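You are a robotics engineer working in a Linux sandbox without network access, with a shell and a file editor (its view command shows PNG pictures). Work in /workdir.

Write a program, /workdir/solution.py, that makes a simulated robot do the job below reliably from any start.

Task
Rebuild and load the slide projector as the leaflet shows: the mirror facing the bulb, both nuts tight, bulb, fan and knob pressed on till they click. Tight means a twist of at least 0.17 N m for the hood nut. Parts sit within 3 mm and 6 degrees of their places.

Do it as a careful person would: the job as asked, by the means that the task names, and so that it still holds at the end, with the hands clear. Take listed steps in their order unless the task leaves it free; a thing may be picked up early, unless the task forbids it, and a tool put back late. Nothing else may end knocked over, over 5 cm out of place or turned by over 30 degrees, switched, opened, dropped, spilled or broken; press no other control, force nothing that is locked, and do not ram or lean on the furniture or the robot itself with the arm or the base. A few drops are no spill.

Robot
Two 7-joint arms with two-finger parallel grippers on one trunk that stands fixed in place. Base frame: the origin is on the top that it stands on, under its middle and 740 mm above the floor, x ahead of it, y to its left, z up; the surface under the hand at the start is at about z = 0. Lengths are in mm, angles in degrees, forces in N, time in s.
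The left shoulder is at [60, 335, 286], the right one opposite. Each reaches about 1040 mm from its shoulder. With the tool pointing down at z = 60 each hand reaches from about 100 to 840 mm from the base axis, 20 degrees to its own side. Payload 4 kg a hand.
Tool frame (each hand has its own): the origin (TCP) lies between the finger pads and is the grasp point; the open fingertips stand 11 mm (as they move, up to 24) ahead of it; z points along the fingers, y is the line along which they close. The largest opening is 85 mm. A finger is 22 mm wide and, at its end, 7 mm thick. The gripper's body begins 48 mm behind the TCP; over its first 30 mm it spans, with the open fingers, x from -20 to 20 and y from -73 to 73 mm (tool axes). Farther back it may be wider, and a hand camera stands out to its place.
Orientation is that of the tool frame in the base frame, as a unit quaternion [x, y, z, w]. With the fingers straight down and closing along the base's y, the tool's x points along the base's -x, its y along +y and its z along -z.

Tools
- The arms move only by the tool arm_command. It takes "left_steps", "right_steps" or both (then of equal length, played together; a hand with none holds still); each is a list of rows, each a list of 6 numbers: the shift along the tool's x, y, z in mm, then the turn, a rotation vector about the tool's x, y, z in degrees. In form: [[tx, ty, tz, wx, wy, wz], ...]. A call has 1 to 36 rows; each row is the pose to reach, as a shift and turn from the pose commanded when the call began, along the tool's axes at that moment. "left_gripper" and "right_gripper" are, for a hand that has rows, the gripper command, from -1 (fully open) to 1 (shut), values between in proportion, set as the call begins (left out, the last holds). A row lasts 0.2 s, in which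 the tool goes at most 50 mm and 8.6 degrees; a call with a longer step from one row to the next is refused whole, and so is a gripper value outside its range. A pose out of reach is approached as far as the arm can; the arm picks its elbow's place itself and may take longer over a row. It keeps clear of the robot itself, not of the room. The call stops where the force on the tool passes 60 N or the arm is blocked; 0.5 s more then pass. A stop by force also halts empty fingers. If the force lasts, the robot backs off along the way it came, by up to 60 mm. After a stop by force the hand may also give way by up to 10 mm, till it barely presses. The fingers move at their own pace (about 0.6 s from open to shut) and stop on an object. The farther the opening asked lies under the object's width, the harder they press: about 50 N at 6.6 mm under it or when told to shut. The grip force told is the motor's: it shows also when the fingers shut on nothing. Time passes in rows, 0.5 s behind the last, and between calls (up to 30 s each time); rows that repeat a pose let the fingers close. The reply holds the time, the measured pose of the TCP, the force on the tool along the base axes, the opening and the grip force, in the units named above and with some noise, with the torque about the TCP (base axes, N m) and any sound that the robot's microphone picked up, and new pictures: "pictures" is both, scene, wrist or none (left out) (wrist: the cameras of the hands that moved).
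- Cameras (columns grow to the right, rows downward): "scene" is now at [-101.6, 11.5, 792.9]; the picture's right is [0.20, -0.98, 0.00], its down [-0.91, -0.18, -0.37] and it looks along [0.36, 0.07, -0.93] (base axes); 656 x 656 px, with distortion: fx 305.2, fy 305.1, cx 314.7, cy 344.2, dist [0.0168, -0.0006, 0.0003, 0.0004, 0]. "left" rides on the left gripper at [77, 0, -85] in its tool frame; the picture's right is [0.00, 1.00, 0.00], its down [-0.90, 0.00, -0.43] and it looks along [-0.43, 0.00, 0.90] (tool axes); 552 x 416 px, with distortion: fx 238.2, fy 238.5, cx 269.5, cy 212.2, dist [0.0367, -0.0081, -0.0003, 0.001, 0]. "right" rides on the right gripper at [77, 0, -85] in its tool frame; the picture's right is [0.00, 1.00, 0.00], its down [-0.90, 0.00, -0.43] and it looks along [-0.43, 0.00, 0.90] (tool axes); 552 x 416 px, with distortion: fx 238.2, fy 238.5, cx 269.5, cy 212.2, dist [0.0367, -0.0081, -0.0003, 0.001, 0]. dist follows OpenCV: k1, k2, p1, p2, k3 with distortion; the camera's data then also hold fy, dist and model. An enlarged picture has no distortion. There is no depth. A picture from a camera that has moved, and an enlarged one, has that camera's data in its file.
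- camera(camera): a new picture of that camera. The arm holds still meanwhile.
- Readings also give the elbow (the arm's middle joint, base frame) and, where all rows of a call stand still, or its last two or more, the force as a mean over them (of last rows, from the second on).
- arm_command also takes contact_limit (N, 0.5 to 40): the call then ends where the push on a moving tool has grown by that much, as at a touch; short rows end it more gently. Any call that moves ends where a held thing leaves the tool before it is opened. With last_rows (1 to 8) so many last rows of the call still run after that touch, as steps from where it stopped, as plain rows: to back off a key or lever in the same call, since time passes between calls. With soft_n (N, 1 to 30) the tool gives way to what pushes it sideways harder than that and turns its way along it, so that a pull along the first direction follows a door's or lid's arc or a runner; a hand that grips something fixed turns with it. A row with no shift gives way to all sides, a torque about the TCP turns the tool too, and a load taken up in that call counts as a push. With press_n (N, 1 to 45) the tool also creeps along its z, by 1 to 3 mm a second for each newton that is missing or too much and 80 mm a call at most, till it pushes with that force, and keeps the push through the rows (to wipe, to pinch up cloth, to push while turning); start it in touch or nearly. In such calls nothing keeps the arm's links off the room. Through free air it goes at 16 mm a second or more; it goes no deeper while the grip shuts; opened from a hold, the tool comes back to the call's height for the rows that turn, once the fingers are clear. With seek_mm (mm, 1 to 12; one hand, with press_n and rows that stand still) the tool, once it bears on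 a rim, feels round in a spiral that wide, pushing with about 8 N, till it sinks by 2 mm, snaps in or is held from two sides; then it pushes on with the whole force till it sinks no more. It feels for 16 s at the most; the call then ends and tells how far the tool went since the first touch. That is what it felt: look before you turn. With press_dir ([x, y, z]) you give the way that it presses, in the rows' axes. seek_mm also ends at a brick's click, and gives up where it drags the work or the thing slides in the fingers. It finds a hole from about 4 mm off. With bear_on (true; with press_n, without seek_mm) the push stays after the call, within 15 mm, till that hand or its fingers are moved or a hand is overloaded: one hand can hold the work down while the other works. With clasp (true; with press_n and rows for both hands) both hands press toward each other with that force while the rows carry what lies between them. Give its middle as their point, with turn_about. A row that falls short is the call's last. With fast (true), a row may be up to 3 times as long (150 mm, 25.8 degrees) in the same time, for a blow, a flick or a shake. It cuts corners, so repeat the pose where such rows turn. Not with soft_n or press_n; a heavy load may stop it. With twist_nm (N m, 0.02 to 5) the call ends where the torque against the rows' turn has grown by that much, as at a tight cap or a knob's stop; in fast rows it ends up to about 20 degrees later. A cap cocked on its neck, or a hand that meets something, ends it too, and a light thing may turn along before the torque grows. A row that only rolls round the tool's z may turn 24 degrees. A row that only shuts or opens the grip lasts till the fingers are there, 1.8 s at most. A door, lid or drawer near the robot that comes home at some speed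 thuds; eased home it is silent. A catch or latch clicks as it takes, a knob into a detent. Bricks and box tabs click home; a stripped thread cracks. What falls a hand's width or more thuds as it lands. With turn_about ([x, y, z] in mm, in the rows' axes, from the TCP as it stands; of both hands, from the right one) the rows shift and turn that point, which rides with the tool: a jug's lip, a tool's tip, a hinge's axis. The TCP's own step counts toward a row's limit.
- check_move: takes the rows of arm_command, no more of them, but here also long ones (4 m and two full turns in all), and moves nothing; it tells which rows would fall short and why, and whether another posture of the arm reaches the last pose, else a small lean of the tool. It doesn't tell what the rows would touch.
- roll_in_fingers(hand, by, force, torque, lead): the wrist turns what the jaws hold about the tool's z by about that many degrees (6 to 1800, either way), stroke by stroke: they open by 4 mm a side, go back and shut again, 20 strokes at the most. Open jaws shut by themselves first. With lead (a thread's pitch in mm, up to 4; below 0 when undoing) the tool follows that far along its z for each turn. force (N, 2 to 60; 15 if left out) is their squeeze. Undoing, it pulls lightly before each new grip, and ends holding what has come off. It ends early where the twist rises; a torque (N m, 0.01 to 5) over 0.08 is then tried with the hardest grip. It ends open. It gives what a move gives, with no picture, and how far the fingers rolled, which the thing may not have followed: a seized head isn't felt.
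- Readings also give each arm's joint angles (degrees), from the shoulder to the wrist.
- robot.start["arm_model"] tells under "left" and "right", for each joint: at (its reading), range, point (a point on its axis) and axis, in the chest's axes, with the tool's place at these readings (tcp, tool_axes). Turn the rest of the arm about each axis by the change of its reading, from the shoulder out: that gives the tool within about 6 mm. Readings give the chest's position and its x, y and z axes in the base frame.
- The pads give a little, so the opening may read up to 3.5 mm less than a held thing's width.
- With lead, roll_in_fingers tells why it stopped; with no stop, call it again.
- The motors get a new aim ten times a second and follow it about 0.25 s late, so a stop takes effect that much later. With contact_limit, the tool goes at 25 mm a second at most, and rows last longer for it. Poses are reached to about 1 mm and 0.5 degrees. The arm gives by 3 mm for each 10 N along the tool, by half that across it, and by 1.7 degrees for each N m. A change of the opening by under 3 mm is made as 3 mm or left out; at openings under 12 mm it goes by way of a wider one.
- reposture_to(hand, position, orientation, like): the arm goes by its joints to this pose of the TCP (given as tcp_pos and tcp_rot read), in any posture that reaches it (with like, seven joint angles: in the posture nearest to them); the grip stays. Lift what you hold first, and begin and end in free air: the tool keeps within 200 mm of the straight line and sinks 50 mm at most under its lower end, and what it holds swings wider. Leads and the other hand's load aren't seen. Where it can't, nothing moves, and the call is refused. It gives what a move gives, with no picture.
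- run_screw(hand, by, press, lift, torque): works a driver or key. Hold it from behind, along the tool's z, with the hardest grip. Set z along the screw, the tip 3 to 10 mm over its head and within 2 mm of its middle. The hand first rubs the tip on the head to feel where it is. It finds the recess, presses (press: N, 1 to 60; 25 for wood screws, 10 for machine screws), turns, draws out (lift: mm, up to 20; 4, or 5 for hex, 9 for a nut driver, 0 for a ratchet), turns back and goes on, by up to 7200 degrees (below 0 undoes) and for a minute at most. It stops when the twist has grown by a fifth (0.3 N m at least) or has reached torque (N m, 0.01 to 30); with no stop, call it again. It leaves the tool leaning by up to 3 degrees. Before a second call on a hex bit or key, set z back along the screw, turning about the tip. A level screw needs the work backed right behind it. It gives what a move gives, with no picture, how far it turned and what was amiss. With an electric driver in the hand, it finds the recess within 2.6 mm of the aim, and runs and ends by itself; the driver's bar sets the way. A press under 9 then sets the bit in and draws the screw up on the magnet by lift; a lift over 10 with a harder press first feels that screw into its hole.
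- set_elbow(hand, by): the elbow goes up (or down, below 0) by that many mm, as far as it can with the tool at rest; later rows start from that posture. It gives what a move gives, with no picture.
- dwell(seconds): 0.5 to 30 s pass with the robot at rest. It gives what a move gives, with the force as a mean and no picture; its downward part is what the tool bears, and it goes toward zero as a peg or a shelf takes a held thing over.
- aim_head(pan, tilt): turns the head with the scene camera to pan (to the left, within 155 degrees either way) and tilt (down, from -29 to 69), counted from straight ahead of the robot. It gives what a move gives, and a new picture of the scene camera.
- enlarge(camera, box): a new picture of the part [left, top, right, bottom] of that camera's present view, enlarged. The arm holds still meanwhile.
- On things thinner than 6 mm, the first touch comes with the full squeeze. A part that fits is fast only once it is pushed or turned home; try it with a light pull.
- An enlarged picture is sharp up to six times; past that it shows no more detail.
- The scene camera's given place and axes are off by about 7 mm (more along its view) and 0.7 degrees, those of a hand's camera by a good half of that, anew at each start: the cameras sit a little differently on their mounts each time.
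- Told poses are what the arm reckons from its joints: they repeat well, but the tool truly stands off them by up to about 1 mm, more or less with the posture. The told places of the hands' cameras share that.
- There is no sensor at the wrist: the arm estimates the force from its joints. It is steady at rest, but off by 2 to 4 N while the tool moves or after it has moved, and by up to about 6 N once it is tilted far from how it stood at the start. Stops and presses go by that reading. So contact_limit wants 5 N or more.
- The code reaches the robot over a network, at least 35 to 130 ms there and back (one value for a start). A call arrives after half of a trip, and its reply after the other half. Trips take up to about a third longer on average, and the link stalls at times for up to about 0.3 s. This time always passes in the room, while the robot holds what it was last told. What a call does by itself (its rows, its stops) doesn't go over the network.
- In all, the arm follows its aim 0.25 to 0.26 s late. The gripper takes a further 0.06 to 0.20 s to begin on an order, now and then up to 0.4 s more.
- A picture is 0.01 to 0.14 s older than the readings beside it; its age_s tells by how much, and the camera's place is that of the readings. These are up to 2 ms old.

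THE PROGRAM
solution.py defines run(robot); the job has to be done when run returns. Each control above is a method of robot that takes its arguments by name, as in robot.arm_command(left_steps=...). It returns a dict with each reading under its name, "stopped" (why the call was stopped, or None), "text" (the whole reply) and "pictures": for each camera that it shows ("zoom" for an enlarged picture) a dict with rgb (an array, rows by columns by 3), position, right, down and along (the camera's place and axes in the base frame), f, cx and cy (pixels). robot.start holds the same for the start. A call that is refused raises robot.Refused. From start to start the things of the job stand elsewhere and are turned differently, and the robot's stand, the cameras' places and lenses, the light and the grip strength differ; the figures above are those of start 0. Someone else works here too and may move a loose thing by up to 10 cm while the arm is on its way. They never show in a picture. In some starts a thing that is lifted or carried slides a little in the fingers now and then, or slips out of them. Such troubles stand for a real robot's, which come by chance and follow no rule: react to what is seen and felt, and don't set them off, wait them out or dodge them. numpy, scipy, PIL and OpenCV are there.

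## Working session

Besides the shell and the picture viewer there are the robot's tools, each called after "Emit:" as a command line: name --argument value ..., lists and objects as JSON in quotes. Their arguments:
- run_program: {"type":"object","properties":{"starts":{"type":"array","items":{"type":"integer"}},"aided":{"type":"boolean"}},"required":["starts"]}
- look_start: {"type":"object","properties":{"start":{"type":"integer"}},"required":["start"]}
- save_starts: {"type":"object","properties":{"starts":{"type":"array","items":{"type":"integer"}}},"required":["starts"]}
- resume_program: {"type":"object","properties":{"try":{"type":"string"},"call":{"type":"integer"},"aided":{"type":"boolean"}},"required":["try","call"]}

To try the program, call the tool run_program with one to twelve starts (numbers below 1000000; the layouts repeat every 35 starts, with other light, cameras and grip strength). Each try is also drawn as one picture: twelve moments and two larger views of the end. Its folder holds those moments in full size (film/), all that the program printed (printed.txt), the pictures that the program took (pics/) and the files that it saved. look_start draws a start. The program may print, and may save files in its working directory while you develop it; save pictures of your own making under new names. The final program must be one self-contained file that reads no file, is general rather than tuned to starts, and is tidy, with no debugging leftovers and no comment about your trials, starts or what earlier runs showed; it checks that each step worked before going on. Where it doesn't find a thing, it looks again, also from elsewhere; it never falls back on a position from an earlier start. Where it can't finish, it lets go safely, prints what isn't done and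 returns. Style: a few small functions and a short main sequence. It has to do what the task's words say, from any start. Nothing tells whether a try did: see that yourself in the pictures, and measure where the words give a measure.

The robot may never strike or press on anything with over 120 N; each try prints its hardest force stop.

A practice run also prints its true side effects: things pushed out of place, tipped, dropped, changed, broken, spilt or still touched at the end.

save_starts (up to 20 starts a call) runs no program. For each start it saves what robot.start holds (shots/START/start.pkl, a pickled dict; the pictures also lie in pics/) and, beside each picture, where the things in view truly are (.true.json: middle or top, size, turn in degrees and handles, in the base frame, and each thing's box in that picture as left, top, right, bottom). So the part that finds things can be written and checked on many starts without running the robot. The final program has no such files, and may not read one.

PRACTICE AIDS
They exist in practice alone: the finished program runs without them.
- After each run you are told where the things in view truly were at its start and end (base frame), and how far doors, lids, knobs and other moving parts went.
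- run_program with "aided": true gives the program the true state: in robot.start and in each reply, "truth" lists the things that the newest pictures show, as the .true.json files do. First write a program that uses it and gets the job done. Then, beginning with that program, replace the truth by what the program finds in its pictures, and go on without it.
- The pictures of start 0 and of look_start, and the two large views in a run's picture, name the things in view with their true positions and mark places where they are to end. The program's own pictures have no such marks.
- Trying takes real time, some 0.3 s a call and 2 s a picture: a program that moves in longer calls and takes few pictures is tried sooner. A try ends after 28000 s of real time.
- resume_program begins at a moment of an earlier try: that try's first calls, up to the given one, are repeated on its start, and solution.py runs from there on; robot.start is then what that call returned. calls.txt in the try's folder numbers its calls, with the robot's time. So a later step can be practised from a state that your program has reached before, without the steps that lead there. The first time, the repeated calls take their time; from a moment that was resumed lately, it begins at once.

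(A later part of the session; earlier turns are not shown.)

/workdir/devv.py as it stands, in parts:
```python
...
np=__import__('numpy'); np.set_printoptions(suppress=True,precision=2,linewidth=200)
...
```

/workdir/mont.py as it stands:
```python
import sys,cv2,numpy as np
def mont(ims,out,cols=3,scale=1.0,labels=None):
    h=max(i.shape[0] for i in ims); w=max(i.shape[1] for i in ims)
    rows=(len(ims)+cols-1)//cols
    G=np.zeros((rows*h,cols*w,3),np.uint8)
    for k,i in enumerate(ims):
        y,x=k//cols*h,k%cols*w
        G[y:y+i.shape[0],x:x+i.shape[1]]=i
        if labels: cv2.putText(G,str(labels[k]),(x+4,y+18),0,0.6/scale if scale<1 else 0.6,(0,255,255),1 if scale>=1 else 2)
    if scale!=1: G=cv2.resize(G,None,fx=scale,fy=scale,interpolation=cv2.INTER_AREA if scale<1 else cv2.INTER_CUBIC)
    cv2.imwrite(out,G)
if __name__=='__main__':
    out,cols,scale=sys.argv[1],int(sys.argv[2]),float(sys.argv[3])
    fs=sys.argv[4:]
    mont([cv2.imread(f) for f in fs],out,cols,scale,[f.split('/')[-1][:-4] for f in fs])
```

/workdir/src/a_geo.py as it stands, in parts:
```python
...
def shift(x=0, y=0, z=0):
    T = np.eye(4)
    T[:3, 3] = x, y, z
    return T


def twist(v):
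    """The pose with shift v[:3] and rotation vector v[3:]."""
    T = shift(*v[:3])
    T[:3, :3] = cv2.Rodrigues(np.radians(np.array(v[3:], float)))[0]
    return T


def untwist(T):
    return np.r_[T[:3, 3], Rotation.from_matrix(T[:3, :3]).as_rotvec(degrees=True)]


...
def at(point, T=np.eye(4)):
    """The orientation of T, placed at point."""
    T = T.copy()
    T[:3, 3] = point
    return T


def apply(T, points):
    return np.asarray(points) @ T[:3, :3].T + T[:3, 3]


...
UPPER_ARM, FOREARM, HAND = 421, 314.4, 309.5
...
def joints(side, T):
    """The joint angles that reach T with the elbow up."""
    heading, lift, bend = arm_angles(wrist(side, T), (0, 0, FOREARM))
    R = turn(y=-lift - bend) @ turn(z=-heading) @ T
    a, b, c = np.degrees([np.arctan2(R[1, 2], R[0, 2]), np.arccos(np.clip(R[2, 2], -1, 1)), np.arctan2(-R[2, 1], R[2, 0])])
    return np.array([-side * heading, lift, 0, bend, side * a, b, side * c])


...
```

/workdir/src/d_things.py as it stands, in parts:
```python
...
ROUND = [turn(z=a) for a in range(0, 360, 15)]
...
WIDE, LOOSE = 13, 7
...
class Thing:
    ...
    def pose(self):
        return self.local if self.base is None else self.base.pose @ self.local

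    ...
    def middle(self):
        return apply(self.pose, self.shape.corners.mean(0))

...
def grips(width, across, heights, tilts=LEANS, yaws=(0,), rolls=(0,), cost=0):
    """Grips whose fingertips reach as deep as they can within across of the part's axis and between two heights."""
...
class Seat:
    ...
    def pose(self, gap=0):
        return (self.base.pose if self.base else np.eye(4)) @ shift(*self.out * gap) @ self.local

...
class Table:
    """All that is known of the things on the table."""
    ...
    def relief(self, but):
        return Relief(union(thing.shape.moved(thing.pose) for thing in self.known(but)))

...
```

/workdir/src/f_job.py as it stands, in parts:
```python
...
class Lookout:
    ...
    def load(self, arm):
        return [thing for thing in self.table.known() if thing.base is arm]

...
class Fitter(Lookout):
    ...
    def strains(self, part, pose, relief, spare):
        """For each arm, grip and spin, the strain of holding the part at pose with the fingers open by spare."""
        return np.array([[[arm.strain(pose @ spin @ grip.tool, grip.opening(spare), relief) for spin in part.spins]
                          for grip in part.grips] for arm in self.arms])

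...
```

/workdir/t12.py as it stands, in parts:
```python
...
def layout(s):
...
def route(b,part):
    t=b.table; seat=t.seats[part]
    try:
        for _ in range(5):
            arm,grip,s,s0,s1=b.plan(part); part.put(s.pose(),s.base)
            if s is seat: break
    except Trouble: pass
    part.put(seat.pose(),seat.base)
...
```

```bash
cd /workdir; export OMP_NUM_THREADS=1; (time python3 t12.py 0 1 2 3 4 5 6 7 8 9 10 11) > tmp/a.txt 2>&1 & (time python3 t19.py 40,45,46) > tmp/b.txt 2>&1; wait; cat tmp/a.txt tmp/b.txt
```

```text
0 [6, 6] fan:6.4l6 bulb:10.9l8 mirror:4.4l33 rear c:3.8l16 heat f:4.2l16 front :6.7l11 hood:0.6l1 rear n:1.7r2 front :6.4r4 knob:4.4l4 lens:5.9l4 magazi:4.5r0 white :2.4l0 blue s:2.4l0 yellow:3.1l0 green :2.5l0 red sl:2.5l0 orange:2.5l0 26
1 [6, 6] fan:0.5l0 bulb:infl0 mirror:3.1r0 rear c:2.6r0 heat f:3.8l16 front :6.2l16 hood:0.6l1 rear n:1.8r2 front :1.5r1 knob:1.9r0 lens:2.3r13 magazi:4.3l0 white :2.8l0 blue s:2.2r0 yellow:5.5l0 green :2.3l0 red sl:3.5l0 orange:2.3l0 25
2 [6, 6] fan:0.7r0 bulb:15.3r11* bulb:9.1r7 mirror:4.3l9 rear c:3.4r0 heat f:8.2l20 front :11.0l13 hood:0.3l1 rear n:1.6r2 front :3.7r2 knob:4.2r4 lens:2.4r13 magazi:9.6l0 white :3.2r9 blue s:2.3l0 yellow:6.1r2 green :2.3l0 red sl:5.8l1 orange:2.4l0 28
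3 [6, 6] fan:1.0r0 bulb:13.0l4* bulb:7.4r8 mirror:2.6l4 rear c:3.4l2 heat f:3.7l16 front :5.7l14 hood:3.4l5 rear n:1.6r1 front :3.4r2 knob:1.5r0 lens:4.3r4 magazi:4.3r0 white :3.7r9 blue s:2.2l0 yellow:5.7l0 green :2.2l0 red sl:4.9l0 orange:2.6l0 28
4 [6, 6] fan:4.6l4 bulb:13.6r11* bulb:7.5l8 mirror:3.5r2 rear c:3.1l2 heat f:3.6l16 front :6.1l16 hood:2.5l5 rear n:1.5l1 front :1.5l1 knob:2.2r0 lens:2.7r4 magazi:4.2l0 white :5.1r4 blue s:2.2l0 yellow:7.7r11 green :2.7l0 red sl:6.5l0 orange:4.2l0 28
5 [6, 6] fan:7.1l6 bulb:11.5l0 mirror:3.8l8 rear c:2.7l2 heat f:3.6l16 front :6.9l16 hood:2.1l5 rear n:1.4l1 front :1.5r2 knob:1.6r0 lens:3.0r4 magazi:4.4l0 white :4.9r11 blue s:2.3l0 yellow:10.9r11 green :3.3l0 red sl:9.4r11 orange:5.1l0 32
6 [6, 6] fan:1.3l2 bulb:15.6r11* bulb:10.0l7 mirror:1.8r0 rear c:1.9r0 heat f:4.8r14 front :10.1r16 hood:2.8l4 rear n:1.8l1 front :1.6r0 knob:6.4r4 lens:3.8r13 magazi:2.0r0 white :3.2r9 blue s:2.4l0 yellow:5.8r11 green :2.6l0 red sl:5.8r11 orange:3.4l0 28
7 [6, 6] fan:0.8l0 bulb:12.8l0 mirror:2.5l4 rear c:2.3l0 heat f:2.8l14 front :5.3l14 hood:0.5l1 rear n:1.7l1 front :1.5r2 knob:1.8r0 lens:2.0l4 magazi:5.0r0 white :3.3l9 blue s:3.8l2 yellow:6.4l11 green :2.5r0 red sl:3.2l0 orange:2.4r0 25
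8 [6, 5] fan:1.4l0 bulb:11.7l0 mirror:5.6l37 rear c:5.2l18 heat f:5.6l18 front :7.8l18 hood:0.8l1 rear n:1.5l1 front :1.5l1 knob:3.4r1 lens:2.1r13 magazi:4.3r0 white :2.4l7 blue s:2.1r0 yellow:5.7l0 green :2.2r0 red sl:3.1r2 orange:2.5l0 23
9 [6, 6] fan:12.6l6 bulb:16.6l12* bulb:8.7r7 mirror:2.6r0 rear c:3.6l16 heat f:3.6l16 front :4.5r7 hood:0.6l0 rear n:1.6r0 front :4.6r4 knob:1.5r0 lens:4.1r13 magazi:2.2r0 white :2.3l0 blue s:2.3l0 yellow:2.3l0 green :2.3l0 red sl:2.3l0 orange:2.3l0 49
10 [6, 6] fan:0.7l0 bulb:15.3r11* bulb:9.6l7 mirror:3.2l4 rear c:2.7l0 heat f:3.7l16 front :7.1l16 hood:1.3l1 rear n:1.6l0 front :1.6l1 knob:1.5r0 lens:2.0r13 magazi:9.3r4* magazi:1.7r0 white :3.3l0 blue s:4.3l2 yellow:5.1l0 green :4.1r0 red sl:4.3l0 orange:3.5l0 24
11 [6, 6] fan:1.0l2 bulb:17.2r11* bulb:12.0l9 mirror:6.6r2 rear c:4.0l16 heat f:3.6l16 front :6.2l16 hood:2.3l4 rear n:3.7l2 front :3.6l1 knob:1.5r0 lens:2.3r4 magazi:4.8r0 white :2.1r7 blue s:2.3l0 yellow:2.8r0 green :2.3l0 red sl:3.0r0 orange:2.3l0 35

real	5m54.770s
user	5m50.546s
sys	0m1.622s
    marks [0.97 0.58 0.95 0.57 0.97 0.57 0.96 0.55]
40 mirror 1.18 3.5s [248. 377.  29.] [ 0.2  0.6 -0.2] tilt 0 0 optics rack
40 rear_condenser 1.24 2.7s [343. 137.  70.] [-0.1 -0.1 -0.6] tilt 0 0 
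40 heat_filter 1.25 3.1s [262. 410.  29.] [ 0.6  0.1 -0.3] tilt 0 0 optics rack
40 front_condenser 1.37 2.8s [278. 121.  47.] [-0.1 -0.3  0.1] tilt 90 91 
40 bulb 0.90 4.7s [291. 164.   8.] [ 1.6 -0.7 -0.5] tilt 88 90 
40 knob 0.72 4.7s [239. 116.  53.] [239.3 115.7  53.2] tilt 148 None 
40 lens 1.17 3.8s [ 396. -413.   24.] [-1.6 -1.2  0.9] tilt 85 36 
    marks [0.52 0.86 0.52 0.85 0.53 0.82 0.53 0.85]
45 mirror 1.10 3.4s [362. 239.  24.] [-0.1  0.5  0.6] tilt 9 8 
45 rear_condenser 1.32 3.0s [390. 327.   6.] [-1.1 -0.3  0.7] tilt 89 90 
45 heat_filter 1.25 3.2s [408. 268.   7.] [-0.6  0.7  0.5] tilt 89 90 
45 front_condenser 0.62 3.0s [309. 250.   3.] [ 0.4  0.3 -6. ] tilt 90 90 
45 fan 1.11 4.8s [447. 149.  16.] [-0.7  0.4  0.9] tilt 128 127 
45 bulb 1.16 4.6s [140.  17.   9.] [ 0.2  1.4 -0. ] tilt 90 90 
45 rear_nut 1.02 4.5s [367.  70.  47.] [366.7  69.9  46.9] tilt 180 None 
45 knob 1.21 4.4s [ 373. -107.    9.] [ 372.9 -106.8    9.1] tilt 0 None 
45 lens 1.08 3.6s [ 275. -229.   23.] [-0.6  0.1 -0.1] tilt 85 8 
    marks [1.18 1.16 0.5  0.51 0.52 0.52 0.34 0.33]
45 white_slide 1.22 3.4s [244.  13.  41.] [-0.9  0.7 -0.7] tilt 90 90 
    marks [0.61 0.59 0.39 0.39 1.03 1.04 0.4  0.41]
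45 yellow_slide 1.04 3.3s [275.  91.  41.] [-0.7  0.7 -0.7] tilt 90 90 
    marks [0.56 0.56 0.3  0.3  1.06 1.06 0.25 0.26]
45 green_slide 1.04 3.2s [315.  81.  54.] [-0.2  0.8 -0.1] tilt 76 76 
45 magazine 1.31 4.2s [ 202. -406.   13.] [ 0.3 -0.2  0.3] tilt 0 0 
    marks [0.15 1.1 ]
45 hood 1.09 5.1s [489. 350.  40.] [-0.5  0.1  0.2] tilt 0 0 
    marks [1.15 1.17 1.21 1.21 1.17 1.14 1.21 1.21]
46 mirror 1.35 3.7s [232. 290.   3.] [ 0.6  0.5 -0. ] tilt 90 90 
46 rear_condenser 1.06 2.8s [244. 348.  29.] [ 0.4  0.1 -0.3] tilt 0 0 optics rack
46 heat_filter 1.26 3.1s [265. 396.  43.] [ 0.4  0.1 -0.1] tilt 0 0 
46 front_condenser 0.98 2.9s [264. 441.  43.] [0.3 0.4 0.1] tilt 1 0 
46 knob 0.75 5.0s [479. -71.  14.] [479.3 -71.1  14. ] tilt 90 None 
46 lens 1.00 3.9s [450.  50.  21.] [ 1.2  1.2 -2.4] tilt 85 30 
    marks [0.9  0.9  0.38 0.4  0.52 0.52 0.36 0.35]
46 white_slide 1.31 3.0s [253. -68.  23.] [ 0.2  1.3 -1.9] tilt 1 90 
    marks [0.67 0.68 0.25 0.25 0.41 0.4  0.2  0.19]
46 blue_slide 0.90 3.1s [ 303. -204.   31.] [ 1.7 -0.3 -1.9] tilt 8 6 
    marks [0.79 0.78 0.29 0.29 0.42 0.43 0.24 0.23]
46 yellow_slide 1.16 3.0s [ 222. -136.   -1.] [-0.1  2.2 -3.3] tilt 91 90 
    marks [0.7  0.71 0.21 0.21 0.55 0.55 0.22 0.22]
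46 green_slide 1.12 3.0s [ 309. -235.   29.] [-0.2 -0.9 -2.4] tilt 0 1 slide rack
46 magazine 1.09 4.2s [ 506. -282.   11.] [ 1.5 -0.2 -1.6] tilt 0 0 
    marks [1.33 0.15]
46 hood 1.12 5.1s [546. 367.  40.] [ 0.6  0.5 -0.2] tilt 0 0 

real	2m13.981s
user	2m11.352s
sys	0m1.045s
```

```bash
cd /workdir; export OMP_NUM_THREADS=1; cat > t40.py <<'EOF'
from t12 import *
b,t=layout(1)
for x in t.loose: print(x.name, untwist(x.pose).round(), x.middle.round())
route(b,t.fan)
part=t.bulb; relief=t.relief([part])
first=b.strains(part,part.pose,relief,WIDE)
print(first.min(2).round(1))
seat=t.seats[part]
print(b.strains(part,seat.pose(0),relief,LOOSE).min(2).round(1))
img=np.uint8(np.clip(t.relief([]).heights[0]*4,0,255))[::-1]
m=part.middle; c=(int(m[0]+300),2000-int(m[1]+1000))
cv2.imwrite('tmp/m.jpg',cv2.resize(img[c[1]-150:c[1]+150,c[0]-150:c[0]+150],None,fx=3,fy=3))
EOF
python3 t40.py; ls shots shots/1 shots/1/pics
```

```text
body [203.  37.  -0.   0.   0. -89.] [227.  47.  31.]
leaflet [500.  45.   0.  -0.   0.  -1.] [601.  43. 104.]
hood [406. 419.  -0.   0.  -0.  96.] [404. 406.  39.]
slide rack [ 275. -251.   -0.    0.   -0.   64.] [ 261. -261.    8.]
optics rack [249. 308.  -0.  -0.  -0.  84.] [240. 298.   8.]
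magazine [433.  20.  -0.  -0.   0.  97.] [425.  11.  11.]
cradle [ 450. -166.    0.    0.   -0.  -90.] [ 448. -157.    5.]
stand [355. 279.  -0.   0.  -0. 101.] [355. 280.   3.]
fan [604. 344.  -0.   0.  -0. -40.] [604. 344.  12.]
lens [ 427. -298.   23.  -70.  -63.  -76.] [ 427. -296.   24.]
bulb [ 149.  287.    9. -114.  -24. -114.] [169. 296.   9.]
rear nut [ 425. -372.    0.    0.   -0.   95.] [ 424. -371.    9.]
front nut [ 583. -409.   -0.   -0.   -0.  -19.] [ 584. -409.    9.]
knob [ 512. -234.    0.   -0.   -0. -139.] [ 512. -235.    8.]
[[inf inf inf inf inf inf inf inf inf inf inf inf inf inf inf inf inf inf inf inf inf]
 [inf inf inf inf inf inf inf inf inf inf inf inf inf inf inf inf inf inf inf inf inf]]
[[ 8.4  9.9 13.   inf  inf  inf  inf  3.4  4.8  7.9  inf  inf  inf  inf  0.1  1.2  0.5  4.9  1.4  inf  inf]
 [ 7.1  8.7 14.3  inf  inf  inf  inf  3.5  4.9  7.9  inf  inf  inf  inf  0.   0.5  0.5  3.6  1.3  inf  inf]]
shots:
0
1
10
11
2
3
4
5
6
7
8
9

shots/1:
pics
start.pkl

shots/1/pics:
000_left.json
000_left.png
000_left.true.json
000_right.json
000_right.png
000_right.true.json
000_scene.json
000_scene.png
000_scene.true.json
```

View /workdir/tmp/m.jpg

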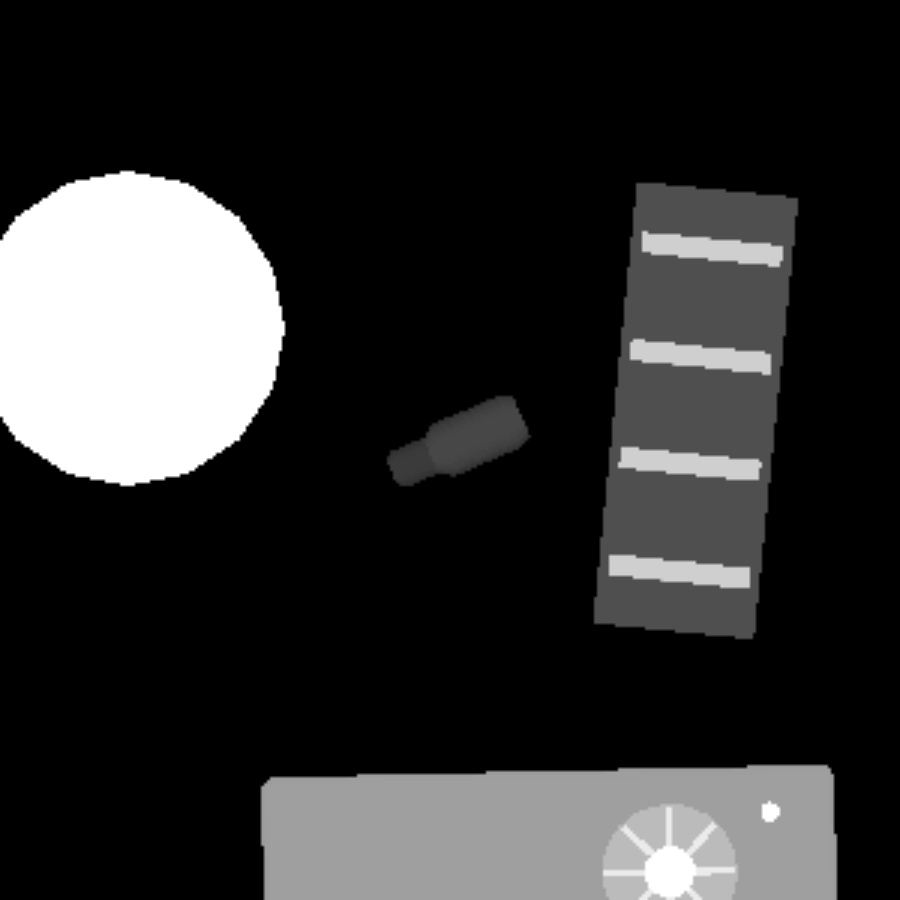

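```bash
cd /workdir; ./sm 022 023 | cut -c1-700; cat lg; ./lg 022_start36 'bulb' | head -20; python3 -c "
import json;[print(t) for t in json.load(open('shots/1/pics/000_scene.true.json')) if 'bulb' in t['name']]"
```

```text
022_start35  L1.26 L1.10 #75| fan:l6 g1.1 p16:2.2 p30:0.9! #97| bulb:l8 g0.1 p16:2.0 p30:0.8! #124| mirr:l105* <<mirror it does not show in the fingers []>> L1.20 mirr:l99* <<mirror it does not show in the fingers []>> L1.18 mirr:l91* g-0.1 L1.55 mirr:r82 g-0.3 i1.29 #221| rear:l2 g-1.9 i-0.18 <<rear condenser the rear condenser does not show in its place []>> L0.92 rear:r0 g-0.7 i0.46 <<rear condenser the rear condenser does not show in its place []>> L1.01 #282| heat:l16 g0.3 i1.03 #301| fron:l18 g-0.5 i1.07 #318| REV[('mirror', np.float64(1.26)), ('rear condenser', np.float64(1.09)), ('heat filter', np.float64(1.08)), ('front condenser', np.float64(0.92))] hood:l1 g-1.4 i1.12 #342| rear:l
022_start36  L0.63 L1.09 L1.29 L1.23 #82| fan:l0 g1.9 p16:0.3 p30:-0.9! #107| bulb:r4* g-0.1 L1.36 bulb:r8 g-1.1 p16:2.0 p30:1.8 p40:0.7! #161| mirr:l100* <<mirror it does not show in the fingers []>> L1.29 mirr:l92* g0.1 L1.56 mirr:l98* g3.8 mirr:r0 g-1.3 i1.23 #252| rear:l16 g-0.8 i0.95 #270| heat:l16 g-0.6 i1.04 #287| fron:r14 g-1.8 i0.98 #306| REV[('mirror', np.float64(1.13)), ('rear condenser', np.float64(0.93)), ('heat filter', np.float64(1.04)), ('front condenser', np.float64(0.8))] hood:l1 g16.3 g16.4 g16.2 <<hood the hood does not go in ['body']>> L1.32 L1.17 hood:l5 g16.2 g16.4 g16.5 <<hood the hood does not go in ['body']>> L1.34 L1.18 hood:l9 <<hood the body is not where it was [
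022_start37  L1.31 L1.04 #73| fan:r0 g0.9 p16:1.2 p30:1.2 p40:-0.0! #96| bulb:r11* g-2.4 L1.22 bulb:r8 g-0.1 p16:1.2 p30:0.1! #148| mirr:l105* <<mirror it does not show in the fingers []>> L1.25 mirr:l105* <<mirror it does not show in the fingers []>> L1.22 mirr:l105* <<mirror it does not show in the fingers []>> L1.28 mirr:r37 <<mirror the right arm did not get there: it fell short []>> L1.19 mirr:r37 g-0.8 i1.19 #287| rear:r0 <<rear condenser the rear condenser is not in the fingers ['optics rack']>> L0.78 L0.81 L0.98 rear:l6 g-0.5 i0.98 #339| heat:r16 <<heat filter the heat filter is not in the fingers ['optics rack']>> L0.90 L0.62 L0.47 L0.62 L0.52 L0.56 <<heat filter the heat filter is 
022_start38  L1.16 L1.24 #77| fan:r0 g1.3 p16:1.9 p30:0.6! #98| bulb:l4* g-0.0 L1.17 bulb:r8 g-0.5 p16:1.7 p30:0.1! #146| mirr:l104* <<mirror it does not show in the fingers []>> L1.26 mirr:l104* <<mirror it does not show in the fingers []>> L1.24 mirr:l96* g-0.7 L1.57 mirr:r86 g0.0 i1.32 #258| rear:l2 g-0.3 i1.14 #277| heat:l16 g-0.5 i1.17 #295| fron:l14 g-0.5 i0.90 #314| REV[('mirror', np.float64(1.15)), ('rear condenser', np.float64(0.93)), ('heat filter', np.float64(1.05)), ('front condenser', np.float64(0.94))] hood:l5 g0.5 i1.11 #340| rear:r2 g5.3 T-1.3 #366| fron:r1 g5.8 T1.8 #389| knob:r0 g0.9 p16:1.5 p30:1.6 p40:0.3! #414| lens:r4 g0.2 i0.91 #432| maga:r0 g1.5 i0.93 #449| whit:l0 g-
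023_start39  L1.24 L1.16 #75| fan:l4 g1.4 p16:-0.7! #97| bulb:r12* g-0.8 L1.36 bulb:l8 g-0.8 p16:-1.1! #145| mirr:r2 g-0.8 i1.32 #164| REV[] rear:l2 g-0.9 i1.12 #193| heat:l16 <<heat filter it slipped out of the fingers []>> L1.06 heat:l14 g9.1 p16:-1.5 #228| fron:l16 DROP <<front condenser it slipped out of the fingers (practice) []>> L1.09 L1.33 fron:r24* g2.1 L1.49 fron:l27* g0.8 i1.20 fron:r14 g-0.4 i0.91 #317| REV[] hood:l5 g0.8 i1.09 #347| rear:l1 DROP <<rear nut it slipped out of the fingers (practice) []>> L1.07 L1.18 rear:l2 g6.8 T2.0 #394| fron:l1 DROP <<front nut it slipped out of the fingers (practice) []>> L1.24 fron:l11* <<front nut the left arm did not get there: it fell short
023_start40  L0.69 L1.38 L1.31 L1.15 #87| fan:r4 g0.0 p16:-0.7 p30:-1.9! #112| bulb:l0 g0.0 p16:0.6 p30:-0.5! #137| mirr:l33 g-0.8 i1.19 #154| REV[] rear:l2 DROP <<rear condenser it slipped out of the fingers (practice) []>> L1.45 rear:l22 g-0.1 i1.06 #204| heat:l16 g-0.4 i1.03 #223| fron:l16 DROP <<front condenser it slipped out of the fingers (practice) []>> L1.38 L1.35 fron:r25* g0.4 L1.39 fron:l27* g-0.4 i1.27 fron:l14 g-0.9 i1.07 #313| REV[] hood:l5 g0.6 i1.12 #338| rear:l1 g5.9 T1.5 #360| fron:l1 <<front nut it slipped out of the fingers []>> L1.13 fron:l11* g0.8 L0.99 fron:r7 g4.9 T-0.5 #436| knob:r0 DROP <<knob it slipped out of the fingers (practice) []>> L1.36 knob:r2 g2.9 p16:2.6 
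023_start41  L1.25 L1.22 #73| fan:l2 g1.6 p16:1.1 p30:-0.1! #94| bulb:r11* g-0.5 L1.34 bulb:l7 DROP <<bulb it slipped out of the fingers (practice) []>> L1.26 bulb:r11* g0.9 L1.43 bulb:r7 g-0.8 p16:0.6 p30:-0.3! #204| mirr:r0 DROP <<mirror it slipped out of the fingers (practice) []>> L1.10 mirr:r29 g-0.8 i1.24 #240| REV[] rear:r0 DROP <<rear condenser it slipped out of the fingers (practice) []>> L1.32 rear:r30* g1.7 L1.47 rear:r27 g-0.0 i1.06 #315| heat:r14 g-0.4 i1.18 #334| fron:l4 g0.5 i1.05 #353| REV[] hood:l4 g-0.2 i0.96 #378| rear:l0 g5.5 T0.7 #400| fron:l1 g5.7 T2.2 #423| knob:r4 g1.9 p16:1.0 p30:-0.1! #447| lens:r13 <<lens the fingers met something beside the lens ['lens']>> L1.29 l
023_start42  L1.21 L1.28 #75| fan:l0 g0.9 p16:1.5 p30:0.4! #95| bulb:l0 g-0.2 p16:1.5 p30:0.3! #121| mirr:l29 g-0.4 i1.22 #138| REV[] rear:l0 g-0.5 i1.30 #167| heat:l14 g0.6 i1.21 #184| fron:l14 g-0.1 i1.01 #202| REV[] hood:l1 g-0.7 i1.11 #225| rear:l1 g3.5 T0.2 #249| fron:r0 DROP <<front nut it slipped out of the fingers (practice) []>> L1.35 fron:l2 g6.6 T0.7 #294| knob:r0 g1.4 p16:0.9 p30:0.9 p40:0.1! #320| lens:l4 <<lens it slipped out of the fingers []>> L1.17 lens:l2 g1.7 i0.38 <<lens the lens does not show in its place []>> L0.95 lens:r13 DROP <<lens it slipped out of the fingers (practice) []>> L1.11 p8:-7.9 <<lens the lens does not go home []>> L0.76 L0.33 L0.35 L0.63 L0.63 lens:l0 
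023_start43  L1.30 L1.24 #73| fan:l2 DROP <<fan it slipped out of the fingers (practice) []>> L0.94 fan:l1 g0.6 p16:0.5 p30:-0.6! #118| bulb:l0 g-0.1 p16:-0.6! #142| mirr:l37 g-0.7 i1.20 #159| REV[] rear:l18 g17.1 g0.1 i0.90 #191| heat:l18 g-0.7 i1.14 #208| fron:l18 g-0.9 i0.98 #225| REV[] hood:l1 g-0.3 i1.10 #249| rear:l1 g6.0 T0.5 #272| fron:l1 g5.6 T0.3 #295| knob:r1 g1.5 p16:2.3 p30:1.1! #320| lens:r13 g0.1 i0.99 #338| maga:r0 g1.0 i1.02 #356| whit:l7 g-0.7 i1.02 #374| blue:r0 g-0.2 i0.83 #392| yell:l0 g-0.2 i1.13 #412| gree:r0 g0.0 i0.83 #431| red:l0 g0.2 i0.85 #449| oran:l0 g0.1 i1.08 #466| REV['lens', 'yellow slide'] L0.48 L1.14 L1.15 L0.90 #521| L1.04 L1.12 yell:l0 <<yellow slide the
023_start44  L1.26 L1.27 #76| fan:r4 DROP <<fan it slipped out of the fingers (practice) []>> L1.13 fan:l1 g1.2 p16:0.3 p30:-0.8! #121| bulb:l12* g-0.3 L1.25 bulb:r7 DROP <<bulb it slipped out of the fingers (practice) []>> L1.31 bulb:l0 g-1.3 p16:0.0! #191| mirr:r0 DROP <<mirror it slipped out of the fingers (practice) []>> L1.22 mirr:r4 g-1.0 i1.47 #231| REV[] rear:l16 DROP <<rear condenser it slipped out of the fingers (practice) []>> L1.09 rear:r0 g-1.9 i1.14 #280| heat:l16 g1.2 i0.97 #298| fron:r14 g-0.8 i0.76 #317| REV[] hood:l0 g-0.1 i1.09 #344| rear:r0 g6.4 T1.7 #367| fron:l1 g5.5 T-1.4 #393| knob:r0 g2.6 p16:2.4 p30:1.5! #417| lens:r13 g-0.0 i1.12 #435| maga:r0 g2.0 i0.96 #456| whit
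#!/bin/bash
# lg RUN_startK [from-regex] [v]   (v: with calls)
f=/workdir/runs/$1/log.txt
if [ -n "$3" ]; then sed -n "/${2:-.}/,\$p" $f | sed -e 's/arm_command //; s/the force on the tool changed by as much as was asked; the commanded pose now lies on the row.s line, as far along as the tool got/TOUCH/; s/\([0-9]\.[0-9][0-9]\)[0-9]*/\1/g; s/  */ /g' | cut -c1-${W:-330}
else sed -n "/${2:-.}/,\$p" $f | grep -v '^   #' | grep -v '^    \|^  File\|^Traceback\|^ $' | sed 's/  */ /g' | cut -c1-200; fi
match bulb 0.90 [148.3 287.8 9. -19.2 88.5 19.2] 
marks bulb [0.] 
match knob 0.87 [ 512.7 -234.4 0. 0. -0. -164. ] 
marks knob [0.] 
match rear nut 0.87 [ 584.1 -410.3 -0. -0. -0. 7.5] 
marks rear nut [0.] 
match fan 0.68 [ 603.4 343.3 0. 0. 0. -161.3] 
locate fan 0.63 inf [603.3 343.2 0. -0. 0. 157. ] [1]
locate fan 1.09 0.96 [602.4 342.3 -0. -0. 0. 1.8] [2]
match fan 1.09 [602.4 342.3 -0. -0. 0. 1.8] 
marks fan [0.] 
locate mirror 1.29 2.85 [246.5 290.4 29.1 0.2 0.3 -95.7] [3]
match mirror 1.29 [246.5 290.4 29.1 0.2 0.3 -95.7] 
marks mirror [0.55 0.21 0.55 0.21 0.55 0.21 0.55 0.21] 
locate hood 1.23 1.03 [404.5 419.2 0.2 0. -0. 95.7] [4]
match hood 1.23 [404.5 419.2 0.2 0. -0. 95.7] 
marks hood [0.17 0.24] 
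==== checkpoint ready call 82 cpu 77.10 
plan fan 0.99 0.46 left 0 0 
refit fan 1.17 [ 0.36 -0.2 0.56] [-0.01 0. 0.06] [5]Traceback (most recent call last):
  File "<string>", line 2, in <module>
    import json;[print(t) for t in json.load(open('shots/1/pics/000_scene.true.json')) if 'bulb' in t['name']]
                                                                                                    ~^^^^^^^^
TypeError: string indices must be integers, not 'str'
```

View /workdir/shots/1/pics/000_scene.png

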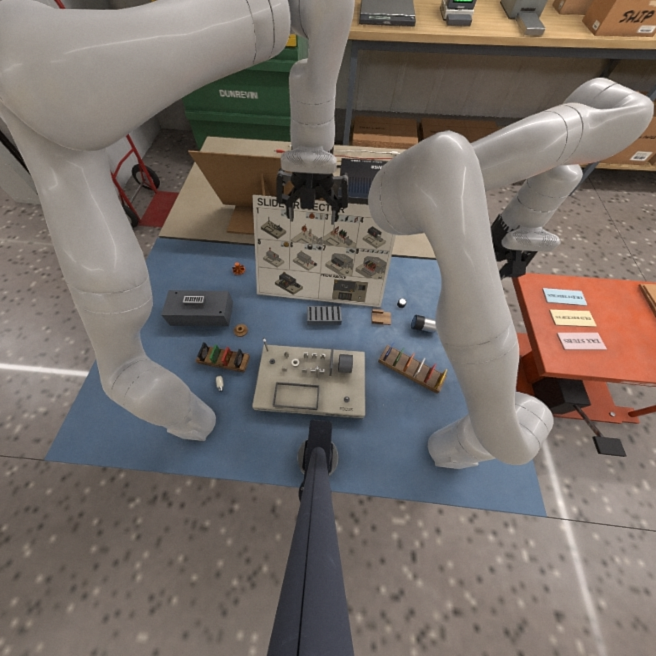

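```bash
cd /workdir; W=260 ./lg 022_start36 'plan bulb' v | head -22; echo; W=300 ./lg 023_start39 'DROP front nut' v | head -42
```

```text
plan bulb 32.63 17.61 right 4 ('', array([370., 172., 9., 24., 88., -24.])) 
 #108 t=291.5 left 22 [-346.6 -284.8 -269. 0.1 0.4 -106.2] -> [299.9, 600.7, 400.3] F[-1.6, -1.3, 0.7] o0.0 q[-23 6 30 83 -3 91 5] 
 #109 t=299.3 right 33 [-750.8 -511.8 142.5 -0. 0.1 -72.3] {'right_gripper': 0.27} -> [174.3, 299.9, 258.6] F[0.2, -1.1, -2.4] o30.7 q[ 73 53 -24 35 19 94 -62] 
refit bulb 1.21 [-0.4 2.11 0.01] [-0. 0. -2.69] [10]
 #111 t=301.3 right 5 [ 1.3 -0.5 -1.4 0.1 0.1 2.8] -> [175.6, 301.0, 260.0] F[-0.9, 0.3, -1.9] o30.7 q[ 73 53 -24 34 19 95 -65] 
 #112 t=310.5 right 28 [ -0.3 -0. 210.5 -0. 0. -0.1] {'contact_limit': 10} -> [175.2, 300.7, 49.0] F[-0.5, -1.2, -1.5] o30.7 q[ 71 61 -22 57 22 65 -70] 
 #113 t=312.3 right 6 [ 0.2 -0.2 24.5 0.1 0.1 -0.1] {'contact_limit': 8} -> [175.5, 301.2, 25.3] F[0.3, -1.3, -1.1] o30.7 q[ 70 63 -23 58 23 63 -70] 
 #114 t=313.9 right 3 [0. 0. 0. 0. 0. 0.] {'right_gripper': 1.0} -> [175.5, 301.2, 25.6] F[-0.4, 0.2, -0.2] o17.7 q[ 70 63 -23 58 23 63 -70] 
 #115 t=315.4 right 5 [ -0.1 -0. -30. -0. 0. 0. ] -> [175.6, 300.7, 55.2] F[-2.8, 0.2, -0.9] o17.7 q[ 70 61 -23 57 22 66 -69] 
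 #116 t=323.4 right 36 [ 76.2 108.5 -132.2 -0.8 -0.5 25. ] -> [287.2, 227.9, 187.0] F[-1.7, -0.2, -1.5] o17.7 q[ 59 48 -21 58 16 77 -80] 
 #117 t=327.8 right 19 [112.7 64.1 114.7 0.9 0. 26.8] -> [394.9, 156.8, 72.8] F[1.0, -1.4, 0.3] o17.7 q[ 48 52 -14 72 13 58 -94] 
held bulb 0.91 [ 0.56 -0.42 0.94 -0.06 1.24 0.08] [11]
truth err(tool) [0.45 1.01 0.13] tilt 90 mine 88.57 
 #119 t=330.0 right 5 [ 0.4 0.2 24.3 -0.1 -1.4 -0.2] {'contact_limit': 10} -> [395.8, 156.3, 48.5] F[-0.2, 0.4, -0.6] o17.7 q[ 47 54 -15 72 12 55 -93] 
held bulb 0.82 [-0.12 -0.06 0.43 -0.02 -0.16 -0.05] [12]
truth err(tool) [ 0.14 1.08 -0.4 ] tilt 91 mine 90.51 
 #121 t=332.6 right 3 [-0.2 0.2 9.6 -0. 0.5 -0.2] {'contact_limit': 10} -> [394.9, 156.8, 38.7] F[0.5, 0.1, -1.0] o17.7 q[ 48 55 -14 73 13 54 -93] 
 #122 t=335.2 right 11 [ 0.9 0.2 19.7 0. -0.2 0.3] {'contact_limit': 8} -> [394.9, 156.4, 26.9] F[-0.4, -1.1, 0.4] o17.7 q[ 48 56 -14 73 13 53 -93] ["stopped in row 10 (right hand): TOUCH"]
gap bulb -0.12 [ 0.12 -0.14 -0.28] False 
 #123 t=336.5 right 3 [0. 0. 0. 0. 0. 0.] {'right_gripper': 0.41} -> [395.0, 156.4, 26.8] F[0.1, -0.8, -0.1] o25.1 q[ 48 56 -14 73 13 53 -93] 
 #124 t=338.1 right 5 [ -0.6 0. -30. -0. -0. 0. ] -> [394.8, 156.5, 56.7] F[0.4, 0.8, -1.9] o25.1 q[ 48 53 -14 72 12 56 -93] 
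 #125 t=343.0 right 19 [ 224. 409.7 -222.5 -2.8 -3.8 9.3] -> [390.0, -313.2, 274.0] F[-2.2, 0.9, -1.1] o25.1 q[ -5 10 -8 102 1 74 -42] 

DROP front nut 0.30 [ 346.9 -187.6 66.8 0. -0.1 113.3] 
trouble front nut it slipped out of the fingers (practice) [] 
 #408 t=1140.0 left 3 [0. 0. 0. 0. 0. 0.] {'left_gripper': 0.70} -> [345.3, -184.0, 96.6] F[0.2, -2.1, -0.4] o12.7 q[ 67 42 12 88 -16 40 19] 
 #409 t=1142.6 left 10 [ 25.8 0.3 -120.7 0. 0. -0. ] -> [344.8, -183.9, 220.2] F[-0.5, -1.6, -0.8] o12.7 q[ 69 34 15 78 -12 58 16] 
 #410 t=1149.7 left 30 [-685.2 -264.1 -331. 12.2 -7.6 -114.5] -> [298.9, 599.9, 399.4] F[-0.1, -2.7, -0.5] o12.7 q[ 11 12 75 84 -12 93 15] 
 #411 t=1153.7 right 17 [ -74.1 -168.7 55.1 -1. 8.2 -77. ] {'right_gripper': -1.0} -> [375.2, -431.8, 343.7] F[1.6, -0.5, -2.2] o84.8 q[-42 -2 -22 102 -1 72 49] 
 #412 t=1157.9 right 18 [ 79.2 -189.1 142.7 8.5 0. -87.9] {'right_gripper': -1.0} -> [370.5, -234.4, 191.2] F[0.8, 0.2, -0.2] o84.8 q[-18 16 -42 117 13 52 86] 
 #414 t=1160.5 right 9 [33.5 14.1 -4.3 12.1 -7.9 29.2] {'right_gripper': -1.0} -> [367.7, -198.0, 195.5] F[0.7, 0.6, -1.4] o84.8 q[ 4 25 -32 104 17 70 45] 
 #415 t=1162.6 right 8 [ 37.6 -5.8 -7.4 1.6 -16.5 31.1] {'right_gripper': -1.0} -> [364.3, -159.1, 197.3] F[0.6, 1.2, 0.8] o84.8 q[ 24 35 -22 90 18 88 6] 
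 #417 t=1166.2 right 14 [-14.3 28. 8.8 30.1 0. 52. ] {'right_gripper': -1.0} -> [378.6, -188.0, 197.1] F[0.5, 0.0, 1.3] o84.8 q[ 10 34 -9 90 -5 85 -20] 
locate front nut 1.24 62.44 [ 396.3 -161.8 14. 1.8 180. 0. ] [72]
match front nut 1.24 [ 396.3 -161.8 14. 1.8 180. 0. ] 
marks front nut [0.] 
plan front nut 29.94 8.95 left 11 ('', array([ 414., -384., 12., 91., 52., -91.])) 
 #419 t=1186.3 right 17 [-153.4 415.9 -143.6 12.2 28.6 44.3] -> [298.6, -600.9, 398.2] F[0.7, 1.0, -1.3] o84.8 q[-32 6 20 83 -2 91 4] 
 #420 t=1194.4 left 36 [-334.2 357. 139.4 66. -23.1 151.8] {'left_gripper': 0.11} -> [341.4, 112.8, 259.7] F[0.3, -2.8, -0.1] o37.9 q[78 34 22 91 23 91 56] 
 #421 t=1197.1 left 13 [ 242.5 -128.8 -187.7 28.6 0.9 14.4] {'left_gripper': 0.11} -> [329.9, -201.3, 213.8] F[0.9, -2.1, 0.1] o37.9 q[87 58 15 46 28 95 64] ['left hand out of reach, approached as far as the arm can: row 11 (row 11: the arm would meet the other arm; short by 9.0 mm and 1.0 degrees)'
trouble front nut the left arm did not get there: it fell short [] 
 #422 t=1198.5 left 3 [0. 0. 0. 0. 0. 0.] {'left_gripper': -0.05} -> [329.6, -201.3, 213.7] F[1.0, -2.0, 0.0] o44.8 q[87 58 15 46 28 95 64] 
 #423 t=1199.2 left 2 [-4.4 -0.2 -4.5 0. -0. -0. ] -> [329.5, -201.3, 213.8] F[0.9, -1.9, -0.1] o44.8 q[87 58 15 46 28 95 64] ['left hand out of reach, approached as far as the arm can: row 1 (row 1: the arm would meet the other arm; short by 6.0 mm and 0.0 degrees)']
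 #424 t=1200.7 left 36 [-429.6 508.3 162.9 -60.5 4.2 -129.7] -> [329.6, -201.3, 213.8] F[1.2, -1.8, 0.0] o44.8 q[87 58 15 46 28 95 64] ['left hand out of reach, approached as far as the arm can: row 2 (row 2: the arm would meet the other arm; short by 25.0 mm and 2.0 degrees)']
trouble front nut the left arm did not get there: it fell short [] 
 #425 t=1202.0 left 3 [0. 0. 0. 0. 0. 0.] {'left_gripper': -0.21} -> [329.5, -201.3, 213.7] F[1.1, -1.9, 0.0] o51.9 q[87 58 15 46 28 95 64] 
 #426 t=1202.8 left 2 [-4.4 -0.2 -4.5 0. -0. -0. ] -> [329.5, -201.3, 213.7] F[1.0, -1.8, -0.1] o51.9 q[87 58 15 46 28 95 64] ['left hand out of reach, approached as far as the arm can: row 1 (row 1: the arm would meet the other arm; short by 6.0 mm and 0.0 degrees)']
 #427 t=1204.2 left 36 [-429.7 508.3 162.8 -60.5 4.2 -129.7] -> [329.5, -201.3, 213.7] F[1.1, -1.8, 0.0] o51.9 q[87 58 15 46 28 95 64] ['left hand out of reach, approached as far as the arm can: row 2 (row 2: the arm would meet the other arm; short by 25.0 mm and 2.0 degrees)']
trouble front nut the left arm did not get there: it fell short [] 
 #428 t=1205.6 left 3 [0. 0. 0. 0. 0. 0.] {'left_gripper': -0.38} -> [329.5, -201.3, 213.7] F[1.0, -1.9, 0.1] o58.8 q[87 58 15 46 28 95 64] 
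 #429 t=1206.3 left 2 [-4.4 -0.2 -4.5 0. -0. -0. ] -> [329.5, -201.3, 213.7] F[1.1, -1.9, 0.0] o58.8 q[87 58 15 46 28 95 64] ['left hand out of reach, approached as far as the arm can: row 1 (row 1: the arm would meet the other arm; short by 6.0 mm and 0.0 degrees)']
 #430 t=1207.8 left 36 [-429.7 508.3 162.8 -60.5 4.2 -129.7] -> [329.5, -201.3, 213.7] F[1.2, -1.9, -0.1] o58.8 q[87 58 15 46 28 95 64] ['left hand out of reach, approached as far as the arm can: row 2 (row 2: the arm would meet the other arm; short by 25.0 mm and 2.0 degrees)']
trouble front nut the left arm did not get there: it fell short [] 
 #431 t=1209.2 left 3 [0. 0. 0. 0. 0. 0.] {'left_gripper': -0.54} -> [329.5, -201.3, 213.6] F[1.0, -2.1, 0.0] o65.9 q[87 58 15 46 28 95 64] 
 #432 t=1209.9 left 2 [-4.5 -0.2 -4.6 0. -0. -0. ] -> [329.5, -201.3, 213.6] F[1.1, -2.0, 0.1] o65.9 q[87 58 15 46 28 95 64] ['left hand out of reach, approached as far as the arm can: row 1 (row 1: the arm would meet the other arm; short by 6.0 mm and 0.0 degrees)']
 #433 t=1211.4 left 36 [-429.7 508.3 162.7 -60.5 4.2 -129.7] -> [329.5, -201.3, 213.6] F[1.1, -2.0, 0.2] o65.9 q[87 58 15 46 28 95 64] ['left hand out of reach, approached as far as the arm can: row 2 (row 2: the arm would meet the other arm; short by 25.0 mm and 2.0 degrees)']
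trouble front nut the left arm did not get there: it fell short [] 
 #434 t=1213.1 left 3 [0. 0. 0. 0. 0. 0.] {'left_gripper': -0.71} -> [329.5, -201.2, 214.6] F[0.4, -2.1, -0.3] o72.8 q[87 58 15 46 28 95 64] 
 #435 t=1213.9 left 2 [-3.8 -0.1 -3.9 -0. 0. -0. ] -> [329.5, -201.2, 214.6] F[0.4, -1.8, -0.3] o72.8 q[87 58 15 46 28 95 64] ['left hand out of reach, approached as far as the arm can: row 1 (row 1: the arm would meet the other arm; short by 5.0 mm and 0.0 degrees)']
 #436 t=1215.3 left 36 [-428.1 509.1 163.1 -60.5 4.2 -129.8] -> [329.5, -201.2, 214.6] F[0.5, -2.1, -0.2] o72.8 q[87 58 15 46 28 95 64] ['left hand out of reach, approached as far as the arm can: row 2 (row 2: the arm would meet the other arm; short by 25.0 mm and 2.0 degrees)']
trouble front nut the left arm did not get there: it fell short [] 
 #437 t=1216.7 left 3 [0. 0. 0. 0. 0. 0.] {'left_gripper': -0.87} -> [329.5, -201.2, 214.6] F[0.5, -2.0, -0.2] o79.9 q[87 58 15 46 28 95 64] 
 #438 t=1217.5 left 2 [-3.8 -0.1 -3.9 -0. 0. -0. ] -> [329.5, -201.2, 214.6] F[0.5, -1.9, -0.4] o79.9 q[87 58 15 46 28 95 64] ['left hand out of reach, approached as far as the arm can: row 1 (row 1: the arm would meet the other arm; short by 5.0 mm and 0.0 degrees)']
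 #439 t=1218.9 left 36 [-428.1 509.1 163.1 -60.5 4.2 -129.8] -> [329.5, -201.2, 214.6] F[0.4, -2.1, -0.3] o79.9 q[87 58 15 46 28 95 64] ['left hand out of reach, approached as far as the arm can: row 2 (row 2: the arm would meet the other arm; short by 25.0 mm and 2.0 degrees)']
trouble front nut the left arm did not get there: it fell short [] 
```

```bash
cd /workdir; export OMP_NUM_THREADS=1; cat > t41.py <<'EOF'
from devv import *
import kin
t=Table(); g=t.nuts[1].grips[11]
pose=twist([396.3,-161.8,14.,1.8,180,0])
for spin in ROUND:
    T=pose@spin@g.tool; L=T@shift(z=-100)
    if norm(L[:2,3]-[329.5,-201.3])<30:
        for X in (T,L,at([329.5,-201.3,213.8],L)): print(X[:3,3].round(), 'wrist',apply(X,[0,0,-HAND]).round(), norm(apply(X,[0,0,-HAND])[:2]-[60,-335]).round(), joints(1,X).round())
        print()
EOF
python3 t41.py; grep -n "room" src_old/*.py | head
```

```text
[ 387. -171.   25.] wrist [ 229. -322.  244.] 170.0 [76. 74.  0. 45. 38. 87. 49.]
[ 336. -220.   96.] wrist [ 178. -371.  315.] 124.0 [ 81.  77.   0.  26.  37. 104.  56.]
[ 330. -201.  214.] wrist [ 172. -353.  433.] 113.0 [ 81.  66.   0.  29.  38. 110.  61.]

[ 385. -168.   25.] wrist [ 193. -274.  244.] 147.0 [78. 67.  0. 65. 46. 72. 49.]
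[ 323. -202.   96.] wrist [ 131. -308.  315.] 76.0 [84. 63.  0. 57. 41. 83. 53.]
[ 330. -201.  214.] wrist [ 138. -307.  433.] 83.0 [83. 55.  0. 52. 41. 92. 63.]

[ 384. -165.   25.] wrist [ 171. -217.  244.] 162.0 [79. 61.  0. 81. 57. 58. 47.]
[ 315. -182.   96.] wrist [ 103. -234.  315.] 109.0 [86. 54.  0. 79. 50. 66. 51.]
[ 330. -201.  214.] wrist [ 117. -254.  433.] 99.0 [84. 47.  0. 69. 46. 77. 66.]

src_old/d_things.py:135:        """Poses for a part on the roomiest spots of the mat."""
src_old/d_things.py:137:        room = cv2.distanceTransform(np.uint8(relief.heights[0] == 0), cv2.DIST_L2, 3)[relief.cells(spots)]
src_old/d_things.py:138:        room[(spots[:, :2] < self.low + 60).any(1) | (spots[:, :2] > self.high - 60).any(1)] = 0
src_old/d_things.py:139:        poses = np.array([shift(*spot) for spot in spots])[room > norm(part.shape.corners[:, :2], axis=1).max() + 15]
src_old/d_things.py:140:        rating = room[room > norm(part.shape.corners[:, :2], axis=1).max() + 15].clip(0, 90) - abs(poses[:, 1, 3]) / 10
src_old/e_arms.py:108:        room = min(norm(links - MAST, axis=1).min() - 85, norm(links - own * [1, -1], axis=1).min() - 135,
src_old/e_arms.py:110:        if min(spans) < 252 or max(spans) > 727 or q[5] > 114 or abs(q[6]) > 166 or room < -25:
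src_old/e_arms.py:116:        return ((0, .5, 1.5, 4, 8, np.inf)[tight] + max(abs(q[6]) - 100, 0) / 15 + abs(q[6]) / 200 + max(60 - room, 0) / 15 + max(-room, 0) / 2
```

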